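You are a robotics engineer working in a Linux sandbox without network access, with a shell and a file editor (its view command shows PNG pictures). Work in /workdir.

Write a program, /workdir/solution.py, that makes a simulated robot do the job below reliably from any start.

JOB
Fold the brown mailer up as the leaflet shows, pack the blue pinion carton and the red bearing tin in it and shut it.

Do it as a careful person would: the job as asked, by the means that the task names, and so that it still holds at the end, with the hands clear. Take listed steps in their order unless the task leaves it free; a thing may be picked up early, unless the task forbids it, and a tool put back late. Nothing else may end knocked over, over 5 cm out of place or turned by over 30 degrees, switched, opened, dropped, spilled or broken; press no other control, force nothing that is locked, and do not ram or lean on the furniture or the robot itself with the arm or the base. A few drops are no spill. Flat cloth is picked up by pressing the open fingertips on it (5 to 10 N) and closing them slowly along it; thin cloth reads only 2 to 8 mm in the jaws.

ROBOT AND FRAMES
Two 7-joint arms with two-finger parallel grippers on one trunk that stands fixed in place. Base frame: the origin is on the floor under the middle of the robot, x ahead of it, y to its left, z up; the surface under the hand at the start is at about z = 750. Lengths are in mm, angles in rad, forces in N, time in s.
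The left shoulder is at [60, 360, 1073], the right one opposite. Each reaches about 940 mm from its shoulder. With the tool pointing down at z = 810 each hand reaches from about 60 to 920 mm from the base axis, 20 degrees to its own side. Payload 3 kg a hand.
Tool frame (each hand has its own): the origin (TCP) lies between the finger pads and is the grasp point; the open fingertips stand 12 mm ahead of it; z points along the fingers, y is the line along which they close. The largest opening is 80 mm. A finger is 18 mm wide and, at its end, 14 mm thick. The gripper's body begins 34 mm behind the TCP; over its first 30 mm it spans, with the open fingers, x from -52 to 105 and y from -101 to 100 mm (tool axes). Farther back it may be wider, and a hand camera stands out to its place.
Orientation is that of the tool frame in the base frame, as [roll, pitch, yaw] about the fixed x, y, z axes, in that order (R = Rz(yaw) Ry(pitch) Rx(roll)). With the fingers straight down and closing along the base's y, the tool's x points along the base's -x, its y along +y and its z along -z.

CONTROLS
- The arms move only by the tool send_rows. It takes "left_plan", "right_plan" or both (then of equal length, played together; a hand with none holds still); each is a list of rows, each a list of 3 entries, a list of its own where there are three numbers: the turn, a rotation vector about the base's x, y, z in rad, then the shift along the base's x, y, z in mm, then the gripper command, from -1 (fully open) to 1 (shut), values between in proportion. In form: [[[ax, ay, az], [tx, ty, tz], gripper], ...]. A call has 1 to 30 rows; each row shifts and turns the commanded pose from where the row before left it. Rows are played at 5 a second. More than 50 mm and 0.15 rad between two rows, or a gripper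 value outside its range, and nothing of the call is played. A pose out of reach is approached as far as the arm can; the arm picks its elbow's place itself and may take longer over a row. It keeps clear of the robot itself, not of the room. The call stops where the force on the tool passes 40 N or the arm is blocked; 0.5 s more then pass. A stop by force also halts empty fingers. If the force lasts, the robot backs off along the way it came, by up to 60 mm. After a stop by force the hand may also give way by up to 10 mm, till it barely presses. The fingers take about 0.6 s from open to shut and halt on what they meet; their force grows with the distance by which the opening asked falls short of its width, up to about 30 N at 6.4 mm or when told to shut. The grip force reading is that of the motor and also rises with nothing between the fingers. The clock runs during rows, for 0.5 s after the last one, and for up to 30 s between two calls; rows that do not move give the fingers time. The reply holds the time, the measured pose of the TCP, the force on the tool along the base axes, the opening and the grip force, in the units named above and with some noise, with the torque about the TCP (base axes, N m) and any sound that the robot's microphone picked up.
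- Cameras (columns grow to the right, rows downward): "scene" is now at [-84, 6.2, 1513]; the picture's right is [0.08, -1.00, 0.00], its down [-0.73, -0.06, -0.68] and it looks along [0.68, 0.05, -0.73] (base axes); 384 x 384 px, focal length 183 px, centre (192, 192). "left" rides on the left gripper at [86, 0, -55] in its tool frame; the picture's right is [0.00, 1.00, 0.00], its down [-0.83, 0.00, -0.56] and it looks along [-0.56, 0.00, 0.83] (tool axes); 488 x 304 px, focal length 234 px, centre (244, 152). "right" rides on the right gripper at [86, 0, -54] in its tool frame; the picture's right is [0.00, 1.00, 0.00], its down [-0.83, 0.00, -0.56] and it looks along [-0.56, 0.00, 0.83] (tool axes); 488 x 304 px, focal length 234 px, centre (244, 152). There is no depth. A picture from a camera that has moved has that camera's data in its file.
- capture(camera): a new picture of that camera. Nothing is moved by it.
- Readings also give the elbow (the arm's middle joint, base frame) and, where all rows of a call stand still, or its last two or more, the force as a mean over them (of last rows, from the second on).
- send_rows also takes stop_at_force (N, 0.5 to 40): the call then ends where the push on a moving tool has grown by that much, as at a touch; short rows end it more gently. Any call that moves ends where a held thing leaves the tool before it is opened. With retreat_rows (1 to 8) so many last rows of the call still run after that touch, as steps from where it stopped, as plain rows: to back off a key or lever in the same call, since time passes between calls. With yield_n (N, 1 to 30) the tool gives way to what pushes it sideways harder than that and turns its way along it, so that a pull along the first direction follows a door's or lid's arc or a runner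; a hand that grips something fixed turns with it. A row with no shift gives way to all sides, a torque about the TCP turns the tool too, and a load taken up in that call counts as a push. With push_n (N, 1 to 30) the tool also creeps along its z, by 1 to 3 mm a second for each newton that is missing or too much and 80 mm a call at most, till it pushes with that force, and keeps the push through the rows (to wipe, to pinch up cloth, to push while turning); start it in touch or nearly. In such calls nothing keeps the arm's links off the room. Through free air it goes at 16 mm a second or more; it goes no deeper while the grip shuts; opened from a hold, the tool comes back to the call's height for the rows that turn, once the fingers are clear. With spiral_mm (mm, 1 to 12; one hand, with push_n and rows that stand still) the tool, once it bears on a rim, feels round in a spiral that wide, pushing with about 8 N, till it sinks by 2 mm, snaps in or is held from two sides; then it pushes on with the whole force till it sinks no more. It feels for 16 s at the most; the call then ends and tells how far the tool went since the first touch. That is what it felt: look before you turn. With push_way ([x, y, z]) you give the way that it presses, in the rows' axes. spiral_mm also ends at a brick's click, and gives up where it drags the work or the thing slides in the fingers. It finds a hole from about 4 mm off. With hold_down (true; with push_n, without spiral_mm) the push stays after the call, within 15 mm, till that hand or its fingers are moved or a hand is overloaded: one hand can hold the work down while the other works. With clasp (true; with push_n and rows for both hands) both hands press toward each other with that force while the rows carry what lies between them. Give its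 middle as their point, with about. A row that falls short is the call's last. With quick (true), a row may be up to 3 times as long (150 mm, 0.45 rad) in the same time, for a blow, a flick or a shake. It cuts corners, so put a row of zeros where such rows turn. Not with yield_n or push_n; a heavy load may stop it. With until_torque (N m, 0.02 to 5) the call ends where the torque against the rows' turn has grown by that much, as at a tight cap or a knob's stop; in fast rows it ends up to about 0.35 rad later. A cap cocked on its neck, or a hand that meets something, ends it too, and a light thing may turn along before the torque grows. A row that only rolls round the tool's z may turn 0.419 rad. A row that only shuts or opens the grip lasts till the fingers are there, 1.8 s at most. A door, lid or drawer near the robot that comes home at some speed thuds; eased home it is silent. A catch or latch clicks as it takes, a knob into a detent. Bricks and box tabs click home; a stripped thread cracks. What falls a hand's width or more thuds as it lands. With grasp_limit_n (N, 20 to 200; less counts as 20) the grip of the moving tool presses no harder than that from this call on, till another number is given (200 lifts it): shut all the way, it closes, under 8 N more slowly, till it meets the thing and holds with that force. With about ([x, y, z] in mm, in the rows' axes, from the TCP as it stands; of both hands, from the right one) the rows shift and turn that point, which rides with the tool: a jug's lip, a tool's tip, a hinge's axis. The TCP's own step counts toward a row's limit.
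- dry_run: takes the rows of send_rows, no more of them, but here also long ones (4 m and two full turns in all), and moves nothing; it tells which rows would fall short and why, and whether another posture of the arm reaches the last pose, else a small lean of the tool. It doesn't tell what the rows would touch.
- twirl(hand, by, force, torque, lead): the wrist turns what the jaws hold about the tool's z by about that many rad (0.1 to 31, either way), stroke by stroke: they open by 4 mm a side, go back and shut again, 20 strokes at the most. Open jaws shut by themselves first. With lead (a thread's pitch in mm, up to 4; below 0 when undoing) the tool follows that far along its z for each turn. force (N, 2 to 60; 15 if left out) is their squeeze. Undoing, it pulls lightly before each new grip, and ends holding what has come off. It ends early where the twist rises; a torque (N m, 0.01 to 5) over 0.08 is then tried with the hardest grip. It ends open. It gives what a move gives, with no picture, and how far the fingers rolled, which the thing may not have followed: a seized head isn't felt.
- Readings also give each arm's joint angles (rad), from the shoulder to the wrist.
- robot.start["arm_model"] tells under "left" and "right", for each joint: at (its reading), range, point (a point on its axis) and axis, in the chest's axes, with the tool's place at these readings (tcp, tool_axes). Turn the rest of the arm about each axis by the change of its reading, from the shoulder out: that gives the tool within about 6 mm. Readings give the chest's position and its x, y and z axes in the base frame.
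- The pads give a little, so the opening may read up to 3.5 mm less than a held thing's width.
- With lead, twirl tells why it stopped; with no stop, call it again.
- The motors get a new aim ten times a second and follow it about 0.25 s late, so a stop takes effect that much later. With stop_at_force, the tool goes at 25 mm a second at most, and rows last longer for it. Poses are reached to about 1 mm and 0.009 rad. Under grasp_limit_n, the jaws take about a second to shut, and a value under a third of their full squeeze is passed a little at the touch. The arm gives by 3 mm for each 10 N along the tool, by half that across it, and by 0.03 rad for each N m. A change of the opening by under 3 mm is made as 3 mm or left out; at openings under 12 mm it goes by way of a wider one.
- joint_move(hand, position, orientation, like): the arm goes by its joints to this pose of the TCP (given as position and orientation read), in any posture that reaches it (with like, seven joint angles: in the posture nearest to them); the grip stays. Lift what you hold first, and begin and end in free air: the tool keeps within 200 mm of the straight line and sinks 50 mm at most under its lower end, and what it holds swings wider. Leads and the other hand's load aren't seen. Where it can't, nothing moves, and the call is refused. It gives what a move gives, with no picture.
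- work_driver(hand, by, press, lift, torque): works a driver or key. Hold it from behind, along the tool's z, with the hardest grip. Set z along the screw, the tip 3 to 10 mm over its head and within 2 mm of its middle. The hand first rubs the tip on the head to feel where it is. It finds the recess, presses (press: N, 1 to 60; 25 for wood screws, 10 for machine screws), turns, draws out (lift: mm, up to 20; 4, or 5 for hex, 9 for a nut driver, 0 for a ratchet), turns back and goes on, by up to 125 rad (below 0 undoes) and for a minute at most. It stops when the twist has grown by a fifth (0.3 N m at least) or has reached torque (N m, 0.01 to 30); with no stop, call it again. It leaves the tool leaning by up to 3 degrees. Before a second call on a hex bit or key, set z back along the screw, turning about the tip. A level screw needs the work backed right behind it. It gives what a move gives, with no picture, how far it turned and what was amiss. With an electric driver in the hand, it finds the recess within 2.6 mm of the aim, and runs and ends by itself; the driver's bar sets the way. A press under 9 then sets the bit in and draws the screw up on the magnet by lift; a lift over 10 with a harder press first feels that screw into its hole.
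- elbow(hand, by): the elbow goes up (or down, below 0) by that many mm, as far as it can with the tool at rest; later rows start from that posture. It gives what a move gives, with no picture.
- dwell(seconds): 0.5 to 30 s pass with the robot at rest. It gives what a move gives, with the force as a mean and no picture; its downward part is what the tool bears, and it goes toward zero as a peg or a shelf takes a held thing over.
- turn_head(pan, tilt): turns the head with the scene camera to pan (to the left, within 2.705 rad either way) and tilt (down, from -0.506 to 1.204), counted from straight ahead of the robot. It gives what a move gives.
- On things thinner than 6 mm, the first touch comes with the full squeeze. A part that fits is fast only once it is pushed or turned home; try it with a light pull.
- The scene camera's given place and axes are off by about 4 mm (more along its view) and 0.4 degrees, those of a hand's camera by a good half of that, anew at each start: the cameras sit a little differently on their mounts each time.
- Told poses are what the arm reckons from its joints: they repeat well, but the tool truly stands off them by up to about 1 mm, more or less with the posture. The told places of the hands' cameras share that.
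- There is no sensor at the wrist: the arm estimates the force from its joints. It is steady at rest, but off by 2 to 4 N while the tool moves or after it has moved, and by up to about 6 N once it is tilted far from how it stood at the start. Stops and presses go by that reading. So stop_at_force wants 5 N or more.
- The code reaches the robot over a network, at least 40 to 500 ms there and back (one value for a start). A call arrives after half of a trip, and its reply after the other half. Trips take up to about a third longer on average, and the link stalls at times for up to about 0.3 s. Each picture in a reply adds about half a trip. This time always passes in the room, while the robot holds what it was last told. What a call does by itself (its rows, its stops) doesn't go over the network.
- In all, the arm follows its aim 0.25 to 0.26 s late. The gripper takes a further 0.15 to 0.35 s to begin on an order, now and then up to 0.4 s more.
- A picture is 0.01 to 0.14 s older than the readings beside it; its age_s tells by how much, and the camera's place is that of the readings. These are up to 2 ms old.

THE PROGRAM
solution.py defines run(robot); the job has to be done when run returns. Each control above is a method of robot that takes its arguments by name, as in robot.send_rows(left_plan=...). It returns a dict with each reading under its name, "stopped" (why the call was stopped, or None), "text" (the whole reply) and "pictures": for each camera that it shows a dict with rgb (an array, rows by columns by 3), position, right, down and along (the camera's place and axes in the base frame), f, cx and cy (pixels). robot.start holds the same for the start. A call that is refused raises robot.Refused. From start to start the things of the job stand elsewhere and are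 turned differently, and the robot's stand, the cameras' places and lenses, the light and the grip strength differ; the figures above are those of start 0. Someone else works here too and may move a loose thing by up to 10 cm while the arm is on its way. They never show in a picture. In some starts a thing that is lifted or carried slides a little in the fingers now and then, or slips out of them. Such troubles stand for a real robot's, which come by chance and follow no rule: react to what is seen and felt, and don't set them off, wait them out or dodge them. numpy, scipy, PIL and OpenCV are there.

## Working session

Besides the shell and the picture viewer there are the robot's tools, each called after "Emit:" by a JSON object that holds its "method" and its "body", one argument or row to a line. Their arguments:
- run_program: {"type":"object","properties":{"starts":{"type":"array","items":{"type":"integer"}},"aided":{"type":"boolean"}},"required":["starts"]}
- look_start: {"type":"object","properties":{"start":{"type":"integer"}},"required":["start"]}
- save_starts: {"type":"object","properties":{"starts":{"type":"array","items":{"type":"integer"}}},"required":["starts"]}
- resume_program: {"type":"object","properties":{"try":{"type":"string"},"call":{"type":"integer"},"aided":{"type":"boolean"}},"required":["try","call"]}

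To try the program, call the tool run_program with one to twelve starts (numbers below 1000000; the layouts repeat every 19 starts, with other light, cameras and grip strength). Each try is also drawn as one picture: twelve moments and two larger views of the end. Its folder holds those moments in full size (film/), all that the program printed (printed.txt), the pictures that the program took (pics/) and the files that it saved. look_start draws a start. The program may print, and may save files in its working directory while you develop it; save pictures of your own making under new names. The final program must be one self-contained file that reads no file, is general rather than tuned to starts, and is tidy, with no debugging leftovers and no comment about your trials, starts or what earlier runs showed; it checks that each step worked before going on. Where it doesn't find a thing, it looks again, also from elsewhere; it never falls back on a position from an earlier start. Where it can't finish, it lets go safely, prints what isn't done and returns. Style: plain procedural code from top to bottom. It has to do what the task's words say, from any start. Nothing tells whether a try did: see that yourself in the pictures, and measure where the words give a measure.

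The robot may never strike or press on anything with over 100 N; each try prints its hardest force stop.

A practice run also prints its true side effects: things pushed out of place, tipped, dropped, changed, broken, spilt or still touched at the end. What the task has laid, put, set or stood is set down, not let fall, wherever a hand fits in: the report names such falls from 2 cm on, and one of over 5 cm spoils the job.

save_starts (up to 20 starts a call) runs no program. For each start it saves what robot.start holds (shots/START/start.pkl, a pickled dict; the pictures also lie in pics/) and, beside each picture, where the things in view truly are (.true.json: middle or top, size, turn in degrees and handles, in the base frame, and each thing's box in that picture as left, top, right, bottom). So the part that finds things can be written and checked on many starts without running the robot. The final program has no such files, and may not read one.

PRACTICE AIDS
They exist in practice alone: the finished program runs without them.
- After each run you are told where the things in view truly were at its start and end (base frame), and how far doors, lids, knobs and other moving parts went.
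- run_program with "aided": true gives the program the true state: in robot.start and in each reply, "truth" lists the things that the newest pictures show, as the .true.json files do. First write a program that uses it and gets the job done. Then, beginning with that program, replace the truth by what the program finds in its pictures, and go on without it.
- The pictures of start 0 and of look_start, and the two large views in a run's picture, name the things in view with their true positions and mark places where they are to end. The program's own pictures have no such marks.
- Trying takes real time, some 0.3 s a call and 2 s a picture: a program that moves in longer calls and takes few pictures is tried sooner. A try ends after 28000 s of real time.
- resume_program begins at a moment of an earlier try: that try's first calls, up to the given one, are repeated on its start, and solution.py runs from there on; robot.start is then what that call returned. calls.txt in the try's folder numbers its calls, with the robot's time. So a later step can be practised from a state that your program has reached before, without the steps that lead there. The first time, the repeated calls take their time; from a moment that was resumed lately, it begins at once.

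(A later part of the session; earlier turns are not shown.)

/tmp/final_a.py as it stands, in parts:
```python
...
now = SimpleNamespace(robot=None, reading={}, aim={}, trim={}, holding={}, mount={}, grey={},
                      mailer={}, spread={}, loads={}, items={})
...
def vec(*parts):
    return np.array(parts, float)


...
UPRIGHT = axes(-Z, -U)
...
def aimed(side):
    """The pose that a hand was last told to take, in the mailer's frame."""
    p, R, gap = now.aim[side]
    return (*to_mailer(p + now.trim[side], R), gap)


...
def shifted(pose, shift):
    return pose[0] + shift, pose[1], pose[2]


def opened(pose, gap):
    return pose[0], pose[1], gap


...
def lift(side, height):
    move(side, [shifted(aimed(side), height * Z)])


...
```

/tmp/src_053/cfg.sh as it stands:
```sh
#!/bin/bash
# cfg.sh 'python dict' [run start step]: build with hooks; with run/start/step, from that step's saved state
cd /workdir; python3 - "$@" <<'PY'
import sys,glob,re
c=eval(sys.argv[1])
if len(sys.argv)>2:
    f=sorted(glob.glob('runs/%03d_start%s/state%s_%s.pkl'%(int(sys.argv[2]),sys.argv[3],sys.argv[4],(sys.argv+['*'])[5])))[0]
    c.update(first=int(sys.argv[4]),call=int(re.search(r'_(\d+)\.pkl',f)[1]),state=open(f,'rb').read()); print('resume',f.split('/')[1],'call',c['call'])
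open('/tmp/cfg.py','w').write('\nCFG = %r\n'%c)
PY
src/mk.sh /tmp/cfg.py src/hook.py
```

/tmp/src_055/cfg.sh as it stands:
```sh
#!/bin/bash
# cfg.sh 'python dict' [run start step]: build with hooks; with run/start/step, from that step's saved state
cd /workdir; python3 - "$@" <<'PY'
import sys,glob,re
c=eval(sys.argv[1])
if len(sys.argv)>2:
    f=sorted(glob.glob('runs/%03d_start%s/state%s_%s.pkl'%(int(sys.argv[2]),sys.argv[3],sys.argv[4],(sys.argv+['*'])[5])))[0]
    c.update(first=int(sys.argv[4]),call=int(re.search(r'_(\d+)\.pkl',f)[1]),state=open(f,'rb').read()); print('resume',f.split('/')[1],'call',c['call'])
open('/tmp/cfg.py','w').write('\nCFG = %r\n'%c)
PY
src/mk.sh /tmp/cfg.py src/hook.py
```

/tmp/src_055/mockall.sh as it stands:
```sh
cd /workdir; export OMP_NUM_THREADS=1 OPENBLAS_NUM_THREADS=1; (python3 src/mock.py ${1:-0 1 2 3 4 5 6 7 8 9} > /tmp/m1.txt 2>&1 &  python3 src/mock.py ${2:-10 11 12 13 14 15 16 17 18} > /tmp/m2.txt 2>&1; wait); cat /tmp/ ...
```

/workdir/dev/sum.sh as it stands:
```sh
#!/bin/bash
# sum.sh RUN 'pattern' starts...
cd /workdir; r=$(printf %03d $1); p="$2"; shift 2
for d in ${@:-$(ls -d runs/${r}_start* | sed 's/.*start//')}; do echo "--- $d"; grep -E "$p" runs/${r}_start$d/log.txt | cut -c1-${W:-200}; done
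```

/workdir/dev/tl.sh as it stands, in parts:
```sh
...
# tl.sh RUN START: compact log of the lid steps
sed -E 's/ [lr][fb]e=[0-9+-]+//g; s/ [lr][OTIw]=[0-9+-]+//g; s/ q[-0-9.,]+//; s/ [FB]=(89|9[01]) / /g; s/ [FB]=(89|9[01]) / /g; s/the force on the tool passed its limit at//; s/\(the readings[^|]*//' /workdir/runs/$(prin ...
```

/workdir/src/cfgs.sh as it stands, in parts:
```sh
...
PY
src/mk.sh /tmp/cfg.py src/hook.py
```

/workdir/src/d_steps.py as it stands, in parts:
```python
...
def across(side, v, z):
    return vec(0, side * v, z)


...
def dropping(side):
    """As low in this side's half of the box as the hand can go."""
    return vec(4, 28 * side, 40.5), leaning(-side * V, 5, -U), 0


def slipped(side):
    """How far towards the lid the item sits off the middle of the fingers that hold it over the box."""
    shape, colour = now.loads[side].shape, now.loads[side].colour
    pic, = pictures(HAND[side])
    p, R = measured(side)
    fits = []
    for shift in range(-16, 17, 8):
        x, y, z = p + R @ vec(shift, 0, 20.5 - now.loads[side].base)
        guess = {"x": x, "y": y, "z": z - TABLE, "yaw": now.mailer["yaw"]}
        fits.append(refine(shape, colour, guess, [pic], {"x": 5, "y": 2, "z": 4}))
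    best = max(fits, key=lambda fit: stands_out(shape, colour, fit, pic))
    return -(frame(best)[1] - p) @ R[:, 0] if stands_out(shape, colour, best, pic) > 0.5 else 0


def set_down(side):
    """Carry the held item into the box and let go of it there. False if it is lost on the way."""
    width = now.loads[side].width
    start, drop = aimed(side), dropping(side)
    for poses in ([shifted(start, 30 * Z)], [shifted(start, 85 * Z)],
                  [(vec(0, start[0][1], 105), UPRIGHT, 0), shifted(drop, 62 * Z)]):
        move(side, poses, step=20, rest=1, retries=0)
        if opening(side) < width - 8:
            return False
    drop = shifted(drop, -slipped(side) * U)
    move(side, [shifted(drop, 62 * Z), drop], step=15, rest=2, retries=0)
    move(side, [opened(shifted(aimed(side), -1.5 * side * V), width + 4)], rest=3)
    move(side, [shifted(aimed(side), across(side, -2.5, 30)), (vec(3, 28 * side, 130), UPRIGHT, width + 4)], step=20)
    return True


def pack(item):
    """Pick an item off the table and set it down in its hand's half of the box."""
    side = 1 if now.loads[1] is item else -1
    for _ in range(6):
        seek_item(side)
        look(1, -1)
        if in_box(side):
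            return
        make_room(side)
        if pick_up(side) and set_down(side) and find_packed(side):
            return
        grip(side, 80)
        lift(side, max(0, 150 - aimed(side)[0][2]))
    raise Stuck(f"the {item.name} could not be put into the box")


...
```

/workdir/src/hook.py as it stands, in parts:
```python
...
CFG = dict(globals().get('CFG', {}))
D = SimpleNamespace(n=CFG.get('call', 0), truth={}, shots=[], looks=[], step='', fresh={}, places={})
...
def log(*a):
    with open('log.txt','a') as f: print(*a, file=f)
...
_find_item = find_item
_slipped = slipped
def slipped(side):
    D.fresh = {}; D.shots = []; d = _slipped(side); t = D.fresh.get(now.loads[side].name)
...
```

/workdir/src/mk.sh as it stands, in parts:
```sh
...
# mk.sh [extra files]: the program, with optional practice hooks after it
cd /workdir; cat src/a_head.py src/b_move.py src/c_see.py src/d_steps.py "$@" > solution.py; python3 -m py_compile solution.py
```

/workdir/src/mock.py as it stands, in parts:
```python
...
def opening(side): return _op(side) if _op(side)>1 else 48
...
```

```bash
cd /workdir; cp -r src /tmp/src_056; python3 - <<'PY'
p='src/d_steps.py'; s=open(p).read()
a=s.index('def set_down(side):'); b=s.index('def pack(item):')
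new='''def lost(side):
    """Whether the item is no longer between the fingers."""
    gone = opening(side) < now.loads[side].width - 8
    if gone:
        print(f"Trouble: the {now.loads[side].name} slipped out of the fingers and fell.")
    return gone


def set_down(side):
    """Carry the held item into the box and let go of it there. False if it is lost or cannot get down."""
    start, drop, gap = aimed(side), dropping(side), now.loads[side].width + 4
    course = [shifted(start, 30 * Z), shifted(start, 85 * Z), (vec(0, start[0][1], 105), UPRIGHT, 0),
              shifted(drop, across(side, 120, 62))]
    for poses in (course[:1], course[1:2], course[2:]):
        move(side, poses, step=20, rest=1)
        if lost(side):
            return False
    drop = shifted(drop, -off_centre(side) * U)
    move(side, [shifted(drop, 62 * Z), drop], step=20, rest=3, retries=0)
    height = aimed(side)[0][2]
    if lost(side):
        lift(side, 130 - height)
        return False
    if height > drop[0][2] + 10:
        move(side, [shifted(aimed(side), (105 - height) * Z), *course[::-1], start], step=20, rest=2)
        return False
    move(side, [opened(shifted(aimed(side), -1.5 * side * V), gap)], rest=3)
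    move(side, [shifted(aimed(side), across(side, -2.5, 30)), (vec(3, 28 * side, 130), UPRIGHT, gap)], step=20)
    return True


'''
s=s[:a]+new+s[b:]
s=s.replace('''def slipped(side):
    """How far towards the lid the item sits off the middle of the fingers that hold it over the box."""''','''def off_centre(side):
    """How far towards the lid the item sits off the middle of the fingers that hold it beside the box."""''')
open(p,'w').write(s)
h=open('src/hook.py').read()
h=h.replace('_slipped = slipped\ndef slipped(side):','_slipped = off_centre\ndef off_centre(side):')
h+='''
_move = move
def move(side, poses, **k):
    if CFG.get('balk') and traceback.extract_stack()[-2].name=='set_down' and k.get('retries')==0 and side not in D.__dict__.setdefault('balked', []):
        D.balked.append(side); log('BALK'); poses = [poses[0], shifted(poses[1], 25*Z)]
    return _move(side, poses, **k)
'''
open('src/hook.py','w').write(h)
PY
grep -n "slipped\|off_centre" src/*.py | cut -c1-140; sed -n 1,87p src/mock.py
```

```text
src/d_steps.py:647:def off_centre(side):
src/d_steps.py:665:        print(f"Trouble: the {now.loads[side].name} slipped out of the fingers and fell.")
src/d_steps.py:678:    drop = shifted(drop, -off_centre(side) * U)
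src/hook.py:89:_slipped = off_centre
src/hook.py:90:def off_centre(side):
src/hook.py:91:    D.fresh = {}; D.shots = []; d = _slipped(side); t = D.fresh.get(now.loads[side].name)
src/mock.py:68:def slipped(side): return 0
import pickle,json,sys,os,traceback,numpy as np
sys.path[:0]=['/workdir','/workdir/dev']; os.chdir('/workdir')
from arm import Arm,gap as armgap
from lay import L
exec(''.join(open('/workdir/src/%s.py'%n).read() for n in('a_head','b_move','c_see','d_steps')))
G={}; exec('import numpy as np\nA=lambda *x: np.array(x,float)\n'+open('/workdir/dev/geo.py').read().split('def settle')[0],G)
PAR=(43,85,80,45,55)
class Robot:
    class Refused(Exception): pass
    def __init__(s,n):
        s.start=pickle.load(open('/workdir/shots/%d/start.pkl'%n,'rb')); s.L=L[n]
        s.r=dict(s.start); s.r['stopped']=None; s.r['text']=''; s.n=0; s.arm={h:Arm(s.start,h) for h in('left','right')}; s.w={}
        c=s.L['blue pinion carton']['centre']; sh=s.L.get('folded yellow club t-shirt'); s.shirt=sh['centre'] if sh else [c[0],411,0]
    def rep(s,dt): s.r=dict(s.r); s.r['left_elbow']=arm(1,s.arm['left'].q)[2][3]; s.r['clock']+=dt; s.n+=1; return s.r
    def note(s,what,val,lim):
        if val<lim:
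            who=[f.name for f in traceback.extract_stack() if f.name not in('play','send','elbow','spare_elbow','swing','<genexpr>','move','grip','lift','travel','wait','<lambda>','note','check','call','send_rows','joint_move')][-1]
            s.w[who,what]=min(val,s.w.get((who,what),1e9))
    def check(s,h,p,R,g):
        a=s.arm[h]; s.note(h[0]+'reach',-a.ik(p,R,20)*300,-1.5)
        m=np.minimum(a.q-a.rng[:,0],a.rng[:,1]-a.q); s.note(h[0]+'j%d'%(m.argmin()+1),m.min()*100,4)
        s.note('arms',armgap(s.arm['left'],s.arm['right'],PAR),48)
        o='left' if h=='right' else 'right'; po=np.array(s.r[o+'_position'])
        if np.linalg.norm(po-p)<330: s.note('hands',G['clearance']((p,R,g),(po,Rotation.from_euler('xyz',s.r[o+'_orientation']).as_matrix(),1-s.r[o+'_finger_gap']/40)),10)
        pts=G['handpts'](p,R,g); s.note('table',pts[:len(G['BODY']),2].min()-750,5)
        if h=='left':
            s.note('wall',535-a.spheres(PAR)[0][:,[1,3]].sum(1).max(),55)
            d=np.abs(pts-[s.shirt[0],s.shirt[1],750])-[110,122,52]; s.note('shirt',d.max(1).min(),3)
        s.note('leaflet',s.shirt[0]+275-(pts[:,0]-.25*(pts[:,2]-750)).max(),0)
    def send_rows(s,**k):
        s.r=dict(s.r); (key,pl),=k.items(); h=key[:-5]; assert 1<=len(pl)<=30; json.dumps(pl)
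        p=np.array(s.r[h+'_position']); R=Rotation.from_euler('xyz',s.r[h+'_orientation']); acc=0
        for i,(a,t,g) in enumerate(pl):
            assert np.linalg.norm(a)<=.15 and np.linalg.norm(t)<=50 and -1<=g<=1,(a,t,g)
            p=p+t; R=Rotation.from_rotvec(a)*R; acc+=np.linalg.norm(t)+100*np.linalg.norm(a)
            if acc>35 or (i==len(pl)-1 and acc>4): s.check(h,p,R.as_matrix(),g); acc=0
        s.r[h+'_joint angles']=list(s.arm[h].q); s.r[h+'_position']=list(p); s.r[h+'_orientation']=list(R.as_euler('xyz')); s.r[h+'_finger_gap']=40*(1-g); s.r['text']='click'
        return s.rep(.8+.2*len(pl))
    def joint_move(s,hand,position,orientation,like):
        s.r=dict(s.r); a=s.arm[hand]; q0=a.q.copy(); g=1-s.r[hand+'_finger_gap']/40
        s.note(hand[0]+'Jdev',-np.linalg.norm(a.fk((q0+like)/2)[0]-(np.array(s.r[hand+'_position'])+position)/2),-70)
        for k in(.25,.5,.75,1):
            a.q=q0+k*(np.array(like)-q0); p,R=a.fk(a.q)[:2]
            if k==1: p,R=np.array(position),Rotation.from_euler('xyz',orientation).as_matrix()
            s.check(hand,p,R,g)
            if now.mailer.get('front',0)>30:
                pts=G['handpts'](p,R,g); d=99
                for part,(Q,t) in zip(MAILER.values(),placed(MAILER,now.mailer)): d=min(d,(((pts-t)@Q)@part.planes[:,:3].T-part.planes[:,3]).max(1).min())
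                s.note('Jbox',d,12)
        s.r[hand+'_joint angles']=list(a.q); s.r[hand+'_position']=position; s.r[hand+'_orientation']=orientation
        return s.rep(3)
    def elbow(s,hand,by):
        s.r=dict(s.r); a=s.arm[hand]; p,R=a.fk(a.q)[:2]; z0=arm(1,a.q)[2][3]; s.note('elbowcall',-1,0)
        for _ in range(60):
            tcp,tool,pts,d=arm(1,a.q); N=np.linalg.svd(np.vstack([np.cross(d,tcp-pts).T/300,d.T]))[2][-1]
            q=max((a.q+k*.04*N for k in(-1,1)),key=lambda q:arm(1,q)[2][3,2])
            if arm(1,q)[2][3,2]<=pts[3,2] or pts[3,2]>z0[2]+by: break
            a.q=np.clip(q,*a.rng.T); a.ik(p,R,5)
        s.r[hand+'_joint angles']=list(a.q); return s.rep(2)
    def capture(s,camera): return s.rep(.6)
    def dwell(s,seconds): return s.rep(seconds)
_sw=swing
def swing(*a):
    ok=_sw(*a)
    if not ok: now.robot.note("noswing",-1,0)
    return ok
def look(*a,**k): return 0
def slipped(side): return 0
def _unused(*a): return 1
def stands_out(shape,colour,state,pic): return state.get('ok',1)
def glance(side,panel,*a): now.mailer[panel]=25; return 25
def find_packed(side): travel(side, over_side(side, 0, -16, 190)); return True
_op=opening
def opening(side): return _op(side) if _op(side)>1 else 48
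def pictures(*a): return [None]
def agreement(*a): return 1,99
def search(shape,colour,state,*a):
    t=now.robot.L[{'brown':'brown mailer','blue':'blue pinion carton','red':'red bearing tin'}[colour]]
    if state.get('z',0)>30: return state
    if os.environ.get('SWAP') and colour!='brown': t={**t,'centre':now.robot.L[{'red':'blue pinion carton','blue':'red bearing tin'}[colour]]['centre']}
    state={**state,'ok':colour=='brown' or abs(t['centre'][1]-state['y'])<a[1]+10 or a[1]<100}
    return {**state,'x':t['centre'][0],'y':t['centre'][1],'yaw':t['yaw']+90*(colour=='brown')}
def refine(shape,colour,state,*a,**k): return state
def develop(*a): return None
for n in map(int,sys.argv[1:] or [5]):
    r=Robot(n); now.mailer={}; now.holding={}; now.items={}; print=lambda *a:'Trouble' in a[0] and sys.stdout.write(a[0][:90]); run(r); del print
    print(n,'calls',r.n,'time %.0f'%r.r['clock'],'at %.0f %.0f'%(now.mailer['x'],now.mailer['y']),' '.join('%s:%s=%.0f'%(*k,v) for k,v in r.w.items())); sys.stdout.flush()
```

```bash
cd /workdir; sed -i 's/^def slipped(side): return 0/def off_centre(side): return 0/' src/mock.py; src/mockall.sh "0 3 1 9" "6 15 12 4"; src/cfg.sh "{'balk':1}"
```

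```text
0 at 463 -60 fold_front:arms=24 park:arms=37 approach:rJdev=-92 hold_floor:rJdev=-75 pry:elbowcall=-1
3 at 468 -45 fold_front:arms=18 pry:arms=45 park:arms=11 fold_back:leaflet=-0 pry:shirt=-2 pick_up:shirt=-8 pick_up:elbowcall=-1
1 at 500 10 hold_floor:arms=44 fold_front:arms=7 pry:arms=29 park:arms=23 pry:elbowcall=-1 raise_side:arms=46 roll_side:arms=42 fold_wing:rJdev=-71
9 at 500 -50 fold_front:arms=25 approach:rJdev=-81 let_front:rj6=2 hold_floor:rJdev=-70 pry:lreach=-2 pry:elbowcall=-1 pick_up:elbowcall=-1
6 at 500 -50 fold_front:arms=24 pry:elbowcall=-1
15 at 500 50 fold_front:arms=18 pry:arms=45 park:arms=38 pry:elbowcall=-1 roll_side:elbowcall=-1 pick_up:shirt=2 park:rJdev=-73 fold_wing:wall=26
12 at 468 -30 fold_front:arms=21 pry:arms=43 park:arms=17 fold_ear:rJdev=-91 fold_ear:arms=41 pry:shirt=-2 roll_side:shirt=2 roll_side:arms=48 pick_up:elbowcall=-1 pick_up:shirt=-1
4 at 468 -35 fold_front:arms=37 fold_back:leaflet=-0 pry:shirt=-2 roll_side:shirt=-1 pick_up:shirt=-8 pick_up:elbowcall=-1
```

Emit:
{"method": "run_program", "body": {
  "starts": [1008,141],
  "aided": true
}}

```text
start 1008: the program ran to its end; ended at 919 s after 527 calls; force stops 4, the hardest at 40 N; side effects: none; picture: runs/057_start1008/film.png
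truly, at the start (base frame, mm): brown mailer middle [529.0, 60.0, 751.0], turned -96.0 degrees; blue pinion carton middle [690.0, 264.0, 759.0], turned 13.0 degrees; brown mailer inside top [533.0, 60.0, 753.0], turned -96.0 degrees; red bearing tin middle [605.0, -180.0, 758.0], turned -111.0 degrees; brown mailer right inner wall middle [509.0, -119.0, 751.0], turned to -0.0 degrees (shut 90.0, open 0.0); brown mailer right lid wing middle [680.0, -52.0, 751.0], turned to 0.0 degrees (shut 90.0, open 0.0); brown mailer left front ear middle [461.0, 171.0, 751.0], turned to -0.0 degrees (shut 90.0, open 0.0); brown mailer right back ear middle [598.0, -51.0, 751.0], turned to 0.0 degrees (shut 90.0, open 0.0); brown mailer left inner wall middle [550.0, 240.0, 751.0], turned to -0.0 degrees (shut 90.0, open 0.0); brown mailer right wall top middle [513.0, -87.0, 751.0], turned to -0.0 degrees (shut 90.0, open 0.0); brown mailer left wall top middle [546.0, 207.0, 751.0], turned to -0.0 degrees (shut 90.0, open 0.0); instruction sheet middle [485.0, -400.0, 750.0], its own corners [[373.0, -337.0, 750.0], [388.0, -485.0, 750.0], [597.0, -463.0, 750.0], [582.0, -316.0, 750.0]], 100% lying open; brown mailer left outer wall middle [542.0, 174.0, 751.0], turned to -0.0 degrees (shut 90.0, open 0.0); brown mailer right outer wall middle [517.0, -53.0, 751.0], turned to -0.0 degrees (shut 90.0, open 0.0); yellow club t-shirt middle [611.0, 462.0, 802.0], its own corners (two of the hem, then the upper outer ends) [[731.0, 483.0, 805.0], [728.0, 418.0, 800.0], [641.0, 391.0, 801.0], [645.0, 534.0, 803.0]], the middle of its top edge [736.0, 462.0, 799.0], 27% lying open; parts scale middle [765.0, -500.0, 759.0], turned -90.0 degrees
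truly, at the end (base frame, mm): brown mailer right wall top middle [507.0, -74.0, 812.0], turned to 91.5 degrees (shut 90.0, open 0.0); brown mailer left wall top middle [502.0, 86.0, 812.0], turned to 92.0 degrees (shut 90.0, open 0.0); brown mailer right outer wall middle [507.0, -77.0, 782.0], turned to 89.5 degrees (shut 90.0, open 0.0); brown mailer right lid wing middle [508.0, -65.0, 788.0], turned to 91.9 degrees (shut 90.0, open 0.0); brown mailer left outer wall middle [502.0, 90.0, 782.0], turned to 89.6 degrees (shut 90.0, open 0.0); brown mailer left lid wing middle [504.0, 78.0, 788.0], turned to 91.1 degrees (shut 90.0, open 0.0); brown mailer right inner wall middle [507.0, -70.0, 783.0], turned to 87.8 degrees (shut 90.0, open 0.0); brown mailer left inner wall middle [502.0, 82.0, 783.0], turned to 87.4 degrees (shut 90.0, open 0.0); brown mailer lid middle [505.0, 6.0, 810.0], turned to 91.5 degrees (shut 90.0, open 0.0); brown mailer back wall middle [555.0, 8.0, 782.0], turned to 91.2 degrees (shut 90.0, open 0.0); brown mailer front wall middle [452.0, 5.0, 782.0], turned to 89.2 degrees (shut 90.0, open 0.0); instruction sheet middle [485.0, -400.0, 750.0], its own corners [[373.0, -337.0, 750.0], [388.0, -485.0, 750.0], [597.0, -463.0, 750.0], [582.0, -316.0, 750.0]], 100% lying open; yellow club t-shirt middle [611.0, 462.0, 802.0], its own corners (two of the hem, then the upper outer ends) [[731.0, 483.0, 805.0], [728.0, 418.0, 800.0], [641.0, 391.0, 801.0], [645.0, 534.0, 803.0]], the middle of its top edge [736.0, 462.0, 799.0], 27% lying open; folded yellow club t-shirt middle [629.0, 461.0, 760.0], turned -91.0 degrees
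truly, parts that move: brown mailer right inner wall turns from 90 (shut) to 0 (open) degrees: -0 at the start, -0 to 154.3 on the way, 87.8 at the end; brown mailer right lid wing turns from 90 (shut) to 0 (open) degrees: 0 at the start, -7.6 to 162.3 on the way, 91.9 at the end; brown mailer left front ear turns from 90 (shut) to 0 (open) degrees: -0 at the start, -0 to 151.5 on the way, 89.4 at the end; brown mailer right back ear turns from 90 (shut) to 0 (open) degrees: 0 at the start, -0.1 to 156.6 on the way, 89.5 at the end; brown mailer left inner wall turns from 90 (shut) to 0 (open) degrees: -0 at the start, -0 to 154.2 on the way, 87.4 at the end; brown mailer right wall top turns from 90 (shut) to 0 (open) degrees: -0 at the start, -0.1 to 94.1 on the way, 91.5 at the end; brown mailer left wall top turns from 90 (shut) to 0 (open) degrees: -0 at the start, -1.1 to 94.6 on the way, 92 at the end; brown mailer left outer wall turns from 90 (shut) to 0 (open) degrees: -0 at the start, -0 to 90.6 on the way, 89.6 at the end
The mailer is folded, packed and shut.

start 141: the program ran to its end; ended at 1024 s after 517 calls; force stops 1, the hardest at 40 N; side effects: none; picture: runs/057_start141/film.png
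truly, at the start (base frame, mm): brown mailer middle [544.0, 1.0, 751.0], turned -70.0 degrees; blue pinion carton middle [703.0, 262.0, 759.0], turned 29.0 degrees; brown mailer inside top [548.0, 2.0, 753.0], turned -70.0 degrees; red bearing tin middle [700.0, -222.0, 758.0], turned -89.0 degrees; yellow club t-shirt middle [661.0, 462.0, 802.0], its own corners (two of the hem, then the upper outer ends) [[781.0, 483.0, 805.0], [778.0, 418.0, 800.0], [691.0, 392.0, 801.0], [695.0, 534.0, 803.0]], the middle of its top edge [786.0, 462.0, 799.0], 27% lying open; instruction sheet middle [535.0, -400.0, 750.0], its own corners [[423.0, -337.0, 750.0], [438.0, -485.0, 750.0], [647.0, -463.0, 750.0], [632.0, -315.0, 750.0]], 100% lying open; brown mailer right inner wall middle [605.0, -170.0, 751.0], turned to -0.0 degrees (shut 90.0, open 0.0); brown mailer right wall top middle [594.0, -139.0, 751.0], turned to -0.0 degrees (shut 90.0, open 0.0); brown mailer right front ear middle [503.0, -123.0, 751.0], turned to -0.0 degrees (shut 90.0, open 0.0); brown mailer right outer wall middle [583.0, -107.0, 751.0], turned to -0.0 degrees (shut 90.0, open 0.0); folded yellow club t-shirt middle [679.0, 461.0, 760.0], turned -91.0 degrees; brown mailer left inner wall middle [483.0, 171.0, 751.0], turned to -0.0 degrees (shut 90.0, open 0.0); brown mailer left lid wing middle [665.0, 144.0, 751.0], turned to 0.0 degrees (shut 90.0, open 0.0); brown mailer left back ear middle [586.0, 124.0, 751.0], turned to 0.0 degrees (shut 90.0, open 0.0); brown mailer left wall top middle [494.0, 140.0, 751.0], turned to -0.0 degrees (shut 90.0, open 0.0); brown mailer right back ear middle [655.0, -69.0, 751.0], turned to 0.0 degrees (shut 90.0, open 0.0)
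truly, at the end (base frame, mm): brown mailer right wall top middle [509.0, -98.0, 812.0], turned to 91.9 degrees (shut 90.0, open 0.0); brown mailer left wall top middle [507.0, 62.0, 812.0], turned to 91.7 degrees (shut 90.0, open 0.0); brown mailer left outer wall middle [507.0, 66.0, 782.0], turned to 89.6 degrees (shut 90.0, open 0.0); brown mailer right outer wall middle [509.0, -101.0, 782.0], turned to 89.6 degrees (shut 90.0, open 0.0); brown mailer left lid wing middle [508.0, 53.0, 788.0], turned to 92.6 degrees (shut 90.0, open 0.0); brown mailer right lid wing middle [510.0, -89.0, 788.0], turned to 92.4 degrees (shut 90.0, open 0.0); brown mailer left inner wall middle [507.0, 59.0, 783.0], turned to 87.6 degrees (shut 90.0, open 0.0); brown mailer right inner wall middle [509.0, -94.0, 783.0], turned to 87.5 degrees (shut 90.0, open 0.0); brown mailer lid middle [508.0, -18.0, 810.0], turned to 91.5 degrees (shut 90.0, open 0.0); brown mailer back wall middle [559.0, -17.0, 782.0], turned to 91.2 degrees (shut 90.0, open 0.0); brown mailer front wall middle [456.0, -19.0, 782.0], turned to 89.2 degrees (shut 90.0, open 0.0); instruction sheet middle [535.0, -400.0, 750.0], its own corners [[423.0, -337.0, 750.0], [438.0, -485.0, 750.0], [647.0, -463.0, 750.0], [632.0, -315.0, 750.0]], 100% lying open; yellow club t-shirt middle [661.0, 462.0, 802.0], its own corners (two of the hem, then the upper outer ends) [[781.0, 483.0, 805.0], [778.0, 418.0, 800.0], [691.0, 392.0, 801.0], [695.0, 534.0, 803.0]], the middle of its top edge [786.0, 462.0, 799.0], 27% lying open; folded yellow club t-shirt middle [679.0, 461.0, 760.0], turned -91.0 degrees
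truly, parts that move: brown mailer right inner wall turns from 90 (shut) to 0 (open) degrees: -0 at the start, -0.1 to 154.3 on the way, 87.5 at the end; brown mailer right wall top turns from 90 (shut) to 0 (open) degrees: -0 at the start, -0.1 to 94.1 on the way, 91.9 at the end; brown mailer right front ear turns from 90 (shut) to 0 (open) degrees: -0 at the start, -0 to 150.7 on the way, 89.4 at the end; brown mailer right outer wall turns from 90 (shut) to 0 (open) degrees: -0 at the start, -0 to 90.5 on the way, 89.6 at the end; brown mailer left inner wall turns from 90 (shut) to 0 (open) degrees: -0 at the start, -0 to 154.3 on the way, 87.6 at the end; brown mailer left lid wing turns from 90 (shut) to 0 (open) degrees: 0 at the start, -1.4 to 160.7 on the way, 92.6 at the end; brown mailer left back ear turns from 90 (shut) to 0 (open) degrees: 0 at the start, 0 to 158.2 on the way, 89.5 at the end; brown mailer left wall top turns from 90 (shut) to 0 (open) degrees: -0 at the start, -0 to 94.1 on the way, 91.7 at the end
The mailer is folded, packed and shut.
```

```bash
cd /workdir; W=175 dev/sum.sh 57 'set_down|SLIPPED|BALK|ITEM|SHIFT|pack t|STOP|STUCK' | sed -E 's/ [lr][fb]e=[0-9+-]+//g; s/ [lr][OTIw]=[0-9+-]+//g; s/ q[-0-9.,]+//'
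```

```text
--- 1008
60 ITEM blue pinion carton [691.3 264.1   0.   13. ] ([690.0, 264.0, 759.0], 13.0, 0)
65 ITEM red bearing tin [ 606.  -180.2   10.    -0. ] ([605.0, -180.0, 758.0], -111.0, 0)
120 lift_lid t=196 l p[172.  41. 139.] F[-1.  1.  0.] g40 H1 STOP stopped in row 1 (right hand): the force on the tool passed its limit at 40 N 
192 ITEM blue pinion carton None ([690.0, 264.0, 759.0], 13.0, 0)
256 roll_side t=454 l p[ 0. 80. 34.] F[-1.  3.  3.] g10 H3 STOP stopped in row 7 (right hand): the force on the tool passed its limit at 40 N (th
265 roll_side t=467 l p[ 1. 81. 32.] F[-2.  2.  3.] g11 H4 STOP stopped in row 2 (left hand): the force on the tool passed its limit at 40 N (the
267 roll_side t=471 l p[ 2. 81. 29.] F[-1. -0.  6.] g11 H3 STOP stopped in row 13 (left hand): the force on the tool passed its limit at 40 N (th
288 ITEM red bearing tin None ([605.0, -180.0, 758.0], -111.0, 0)
351 ITEM blue pinion carton [691.2 263.7   0.   12.9] ([690.0, 264.0, 759.0], 13.0, 0)
356 ITEM blue pinion carton [690.9 264.2   0.   13. ] ([690.0, 264.0, 759.0], 13.0, 0)
358 ITEM blue pinion carton [691.  264.5   0.   13. ] ([690.0, 264.0, 759.0], 13.0, 0)
361 set_down t=633 l p[192. 253.  50.] F[-0.  1.  1.] g48 | B=89 L=-47 t=21 | [-2.  0.  1.] y-1 t0
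362 set_down t=635 l p[192. 253. 105.] F[-1. -2. -0.] g48 | L=-47 t=21 | [-2.  0.  1.] y-1 t0
363 set_down t=639 l p[  4. 148. 102.] F[-3.  2. -1.] g48 | F=90 B=89 L=-47 t=21 | [-2.  0.  1.] y-1 t0
364 SLIPPED 0.0 (array([ 0.7, -0.2, 11.3]), 0)
BALK
365 set_down t=642 l p[ 3. 28. 65.] F[0. 0. 1.] g48 | F=90 B=89 L=-47 | [-2.  0.  1.] y-1 t0
366 set_down t=648 l p[192. 253.  20.] F[-1.  0.  4.] g48 | B=89 L=-47 t=21 | [-2.  0.  1.] y-1 t0
367 set_down t=650 l p[192. 253.  20.] F[-0.  0.  2.] g48 | B=89 L=-47 t=21 | [-2.  0.  1.] y-1 t0
368 pack t=652 l p[192. 253.  20.] F[-0. -0.  2.] g80 | B=89 L=-47 t=21 | [-2.  0.  1.] y-1 t0
369 pack t=653 l p[191. 252. 150.] F[ 0.  1. -2.] g80 | L=-47 t=21 | [-2.  0.  1.] y-1 t0
374 ITEM blue pinion carton [691.  264.4   0.   13.4] ([690.0, 265.0, 759.0], 14.0, 0)
379 ITEM blue pinion carton [690.8 265.3   0.   13.3] ([690.0, 265.0, 759.0], 14.0, 0)
381 ITEM blue pinion carton [690.8 265.2   0.   13.4] ([690.0, 265.0, 759.0], 14.0, 0)
384 set_down t=674 l p[192. 254.  50.] F[-0. -1. -0.] g48 | B=89 L=-47 t=21 | [-2.  0.  1.] y-1 t0
385 set_down t=675 l p[191. 254. 105.] F[ 2.  2. -1.] g48 | L=-47 t=21 | [-2.  0.  1.] y-1 t0
386 set_down t=679 l p[  3. 148. 103.] F[-1.  1. -1.] g48 | F=90 B=89 L=-47 t=21 | [-2.  0.  1.] y-1 t0
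387 SLIPPED 0.0 (array([ 0.4, -0.5, 11.6]), 0)
388 set_down t=682 l p[ 4. 28. 40.] F[-0.  1. -0.] g48 | F=90 B=89 L=-47 | [-2.  0.  1.] y-1 t0
389 set_down t=684 l p[ 4. 27. 40.] F[ 0.  1. -1.] g52 | F=90 B=89 L=-47 | [-2.  0.  1.] y-1 t0
390 set_down t=685 l p[  2.  29. 129.] F[-2.  1.  0.] g52 | F=90 B=89 L=-47 t=21 | [-2.  0.  1.] y-1 t0
393 ITEM blue pinion carton [504.2  37.4   3.    0.5] ([503.0, 37.0, 762.0], 1.0, 0)
398 ITEM red bearing tin [ 606.2 -180.4   10.     0. ] ([605.0, -180.0, 758.0], -111.0, 0)
403 ITEM red bearing tin [ 605.1 -179.1   10.     0. ] ([605.0, -180.0, 758.0], -111.0, 0)
405 ITEM red bearing tin [ 605.2 -178.1   10.     0. ] ([605.0, -180.0, 758.0], -111.0, 0)
408 set_down t=706 r p[ 102. -189.   50.] F[ 0.  1. -0.] g49 | F=90 B=89 L=-47 t=21 | [-1.  0.  1.] y-1 t0
409 set_down t=707 r p[ 102. -189.  105.] F[ 1.  2. -1.] g49 | F=90 B=89 L=-47 t=21 | [-1.  0.  1.] y-1 t0
410 set_down t=711 r p[   4. -148.  103.] F[ 1.  1. -1.] g49 | F=90 B=89 L=-47 t=21 | [-1.  0.  1.] y-1 t0
411 SLIPPED 3.1 (array([ 2. ,  0.6, 11.4]), 5)
BALK
412 set_down t=714 r p[  0. -28.  66.] F[ 0.  0. -1.] g49 | F=90 B=89 L=-47 | [-1.  0.  1.] y-1 t0
413 set_down t=721 r p[ 102. -189.   20.] F[ 1.  1. -0.] g49 | F=90 B=89 L=-47 t=21 | [-1.  0.  1.] y-1 t0
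414 set_down t=722 r p[ 102. -189.   20.] F[ 0.  1. -0.] g49 | F=90 B=89 L=-47 t=21 | [-1.  0.  1.] y-1 t0
415 pack t=724 r p[ 102. -189.   20.] F[ 0.  1. -0.] g80 | F=90 B=89 L=-47 t=21 | [-1.  0.  1.] y-1 t0
416 pack t=725 r p[ 102. -188.  151.] F[ 1.  2. -0.] g80 | F=90 B=89 L=-47 t=21 | [-1.  0.  1.] y-1 t0
421 ITEM red bearing tin [ 606.6 -179.5   10.     0. ] ([605.0, -180.0, 758.0], -111.0, 0)
426 ITEM red bearing tin [ 605.8 -179.4   10.     0. ] ([605.0, -180.0, 758.0], -111.0, 0)
428 ITEM red bearing tin [ 605.8 -178.6   10.     0. ] ([605.0, -180.0, 758.0], -111.0, 0)
431 set_down t=741 r p[ 103. -189.   51.] F[ 0.  1. -1.] g49 | F=90 B=89 L=-47 t=21 | [-1.  0.  1.] y-1 t0
432 set_down t=743 r p[ 102. -189.  105.] F[ 1.  0. -2.] g49 | F=90 B=89 L=-47 t=21 | [-1.  0.  1.] y-1 t0
433 set_down t=746 r p[   4. -148.  103.] F[ 1.  1. -0.] g49 | F=90 B=89 L=-47 t=21 | [-1.  0.  1.] y-1 t0
434 SLIPPED 4.3 (array([ 1.1, -0.1, 12.2]), 5)
435 set_down t=750 r p[ -0. -29.  41.] F[-0. -0. -1.] g49 | F=90 B=89 L=-47 t=21 | [-1.  0.  1.] y-1 t0
436 set_down t=751 r p[ -1. -27.  41.] F[-1.  0. -0.] g54 | F=90 B=89 L=-47 t=21 | [-1. -1.  1.] y0 t0
437 set_down t=753 r p[  3. -29. 130.] F[ 1.  1. -1.] g54 | F=90 B=89 L=-47 t=21 | [-1. -1.  1.] y0 t0
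440 ITEM red bearing tin [501.4 -17.5  13.   -0. ] ([501.0, -19.0, 761.0], 159.0, 0)
--- 141
40 pry t=73 r p[-102.  -30.   54.] F[-1. -0. -1.] g12 H0 STOP stopped in row 3 (left hand): the force on the tool passed its limit at 40 N (the 
62 ITEM blue pinion carton [704.9 261.5   0.   28.7] ([703.0, 262.0, 759.0], 29.0, 0)
67 ITEM red bearing tin [ 701.3 -223.8   10.     0. ] ([700.0, -222.0, 758.0], -89.0, 0)
195 ITEM blue pinion carton None ([703.0, 262.0, 759.0], 29.0, 0)
250 roll_side t=498 l p[-1. 79. 36.] F[ 1. -2.  1.] g15 H1 STOP stopped in row 7 (left hand): the held thing left the tool; the commanded pose is
278 ITEM red bearing tin None ([700.0, -222.0, 758.0], -89.0, 0)
318 roll_side t=637 r p[  1. -83.  34.] F[-1. -1.  2.] g10 STOP stopped in row 4 (right hand): the held thing left the tool; the commanded pose 
340 ITEM blue pinion carton [705.1 261.7   0.   28.5] ([703.0, 262.0, 759.0], 29.0, 0)
345 ITEM blue pinion carton [704.5 261.4   0.   28.6] ([703.0, 262.0, 759.0], 29.0, 0)
347 ITEM blue pinion carton [704.1 261.2   0.   28.6] ([703.0, 262.0, 759.0], 29.0, 0)
350 set_down t=694 l p[200. 277.  51.] F[-1. -1.  0.] g48 | L=-47 t=21 | [-2.  1.  1.] y-0 t0
351 set_down t=696 l p[201. 276. 105.] F[ 1. -0.  0.] g48 | L=-47 t=21 | [-2.  1.  1.] y-0 t0
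352 set_down t=700 l p[  4. 147. 103.] F[2. 1. 0.] g48 | F=89 B=89 L=-47 t=21 | [-2.  1.  1.] y-0 t0
353 SLIPPED 0.0 (array([ 0.4,  0.9, 11.2]), 0)
BALK
354 set_down t=704 l p[ 4. 27. 66.] F[-0.  0.  0.] g48 | F=89 B=89 L=-47 t=21 | [-2.  1.  1.] y-0 t0
355 set_down t=708 l p[  1. 257. 105.] F[-0.  1.  0.] g48 | F=89 B=89 L=-47 t=21 | [-2.  1.  1.] y-0 t0
356 set_down t=712 l p[201. 276.  35.] F[1. 0. 0.] g48 | L=-47 | [-2.  1.  1.] y-0 t0
357 set_down t=713 l p[201. 277.  20.] F[ 1. -1.  1.] g48 | | [-2.  1.  1.] y-0 t0
358 pack t=715 l p[201. 277.  20.] F[ 1. -1.  0.] g80 | | [-2.  1.  1.] y-0 t0
359 pack t=717 l p[200. 277. 149.] F[ 2. -0.  1.] g80 | L=-47 t=21 | [-2.  1.  1.] y-0 t0
364 ITEM blue pinion carton [705.3 261.3   0.   28.6] ([703.0, 262.0, 759.0], 29.0, 0)
369 ITEM blue pinion carton [704.5 261.2   0.   28.8] ([703.0, 262.0, 759.0], 29.0, 0)
371 ITEM blue pinion carton [704.2 261.5   0.   28.6] ([703.0, 262.0, 759.0], 29.0, 0)
374 set_down t=743 l p[200. 277.  50.] F[ 0. -0. -0.] g48 | L=-47 t=21 | [-2.  1.  1.] y-0 t0
375 set_down t=745 l p[200. 277. 105.] F[ 1. -1. -0.] g48 | L=-47 t=21 | [-2.  1.  1.] y-0 t0
376 set_down t=749 l p[  4. 147. 102.] F[-1.  1. -0.] g48 | F=89 B=89 L=-47 t=21 | [-2.  1.  1.] y-0 t0
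377 SLIPPED 0.0 (array([ 0.6,  0.8, 11.6]), 0)
378 set_down t=753 l p[ 4. 28. 41.] F[ 1. -1.  0.] g48 | F=89 B=89 L=-47 | [-2.  1.  1.] y-0 t0
379 set_down t=755 l p[ 4. 27. 41.] F[-1. -0.  0.] g52 | F=89 B=89 L=-47 | [-2.  1.  1.] y-0 t0
380 set_down t=757 l p[  3.  28. 130.] F[ 1. -1.  0.] g52 | F=89 B=89 L=-47 t=21 | [-2.  1.  1.] y-0 t0
383 ITEM blue pinion carton [509.5  12.    3.   -0.5] ([509.0, 12.0, 762.0], 0.0, 0)
388 ITEM red bearing tin [ 701.7 -223.2   10.     0. ] ([700.0, -222.0, 758.0], -89.0, 0)
393 ITEM red bearing tin [ 700.8 -222.8   10.     0. ] ([700.0, -222.0, 758.0], -89.0, 0)
395 ITEM red bearing tin [ 700.6 -222.9   10.     0. ] ([700.0, -222.0, 758.0], -89.0, 0)
398 set_down t=783 r p[ 195. -207.   50.] F[-2. -1. -1.] g49 | B=89 L=-47 t=21 | [-2.  1.  1.] y-0 t0
399 set_down t=784 r p[ 195. -208.  105.] F[-0.  1. -1.] g49 | B=89 L=-47 t=21 | [-2.  1.  1.] y-0 t0
400 set_down t=788 r p[   4. -149.  103.] F[-0. -1. -0.] g49 | F=89 B=89 L=-47 t=21 | [-2.  1.  1.] y-0 t0
401 SLIPPED 3.1 (array([-0.1,  0.6, 11.7]), 5)
BALK
402 set_down t=792 r p[  1. -29.  66.] F[-1. -0. -0.] g49 | F=89 B=89 L=-47 | [-2.  1.  1.] y-0 t0
403 set_down t=799 r p[ 195. -208.   21.] F[-1.  0.  0.] g49 | B=89 L=-47 t=21 | [-2.  1.  1.] y-0 t0
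404 set_down t=800 r p[ 195. -208.   21.] F[-0.  0.  0.] g49 | B=89 L=-47 t=21 | [-2.  1.  1.] y-0 t0
405 pack t=802 r p[ 195. -208.   21.] F[-0.  0.  0.] g80 | B=89 L=-47 t=21 | [-2.  1.  1.] y-0 t0
406 pack t=804 r p[ 195. -208.  150.] F[ 0. -0. -1.] g80 | B=89 L=-47 t=21 | [-2.  1.  1.] y-0 t0
411 ITEM red bearing tin [ 701.9 -223.5   10.     0. ] ([700.0, -222.0, 758.0], -89.0, 0)
416 ITEM red bearing tin [ 701.2 -223.2   10.     0. ] ([700.0, -222.0, 758.0], -89.0, 0)
418 ITEM red bearing tin [ 700.9 -222.9   10.     0. ] ([700.0, -222.0, 758.0], -89.0, 0)
421 set_down t=826 r p[ 196. -207.   50.] F[-1. -0. -1.] g49 | B=89 L=-47 t=21 | [-2.  1.  1.] y-0 t0
422 set_down t=827 r p[ 196. -206.  105.] F[-1.  0. -1.] g49 | B=89 L=-47 t=21 | [-2.  1.  1.] y-0 t0
423 set_down t=831 r p[   4. -148.  103.] F[-1. -0. -0.] g49 | F=89 B=89 L=-47 t=21 | [-2.  1.  1.] y-0 t0
424 SLIPPED 2.6 (array([-0.6,  0.9, 12.1]), 5)
425 set_down t=836 r p[  2. -27.  41.] F[-1.  0.  0.] g49 | F=89 B=89 L=-47 | [-2.  1.  1.] y-0 t0
426 set_down t=837 r p[  2. -26.  41.] F[-1. -0.  1.] g54 | F=89 B=89 L=-47 | [-2.  1.  1.] y-0 t0
427 set_down t=839 r p[  3. -28. 130.] F[-1. -1. -1.] g54 | F=89 B=89 L=-47 t=21 | [-2.  1.  1.] y-0 t0
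430 ITEM red bearing tin [507. -42.  13.  -0.] ([506.0, -44.0, 761.0], -179.0, 0)
```

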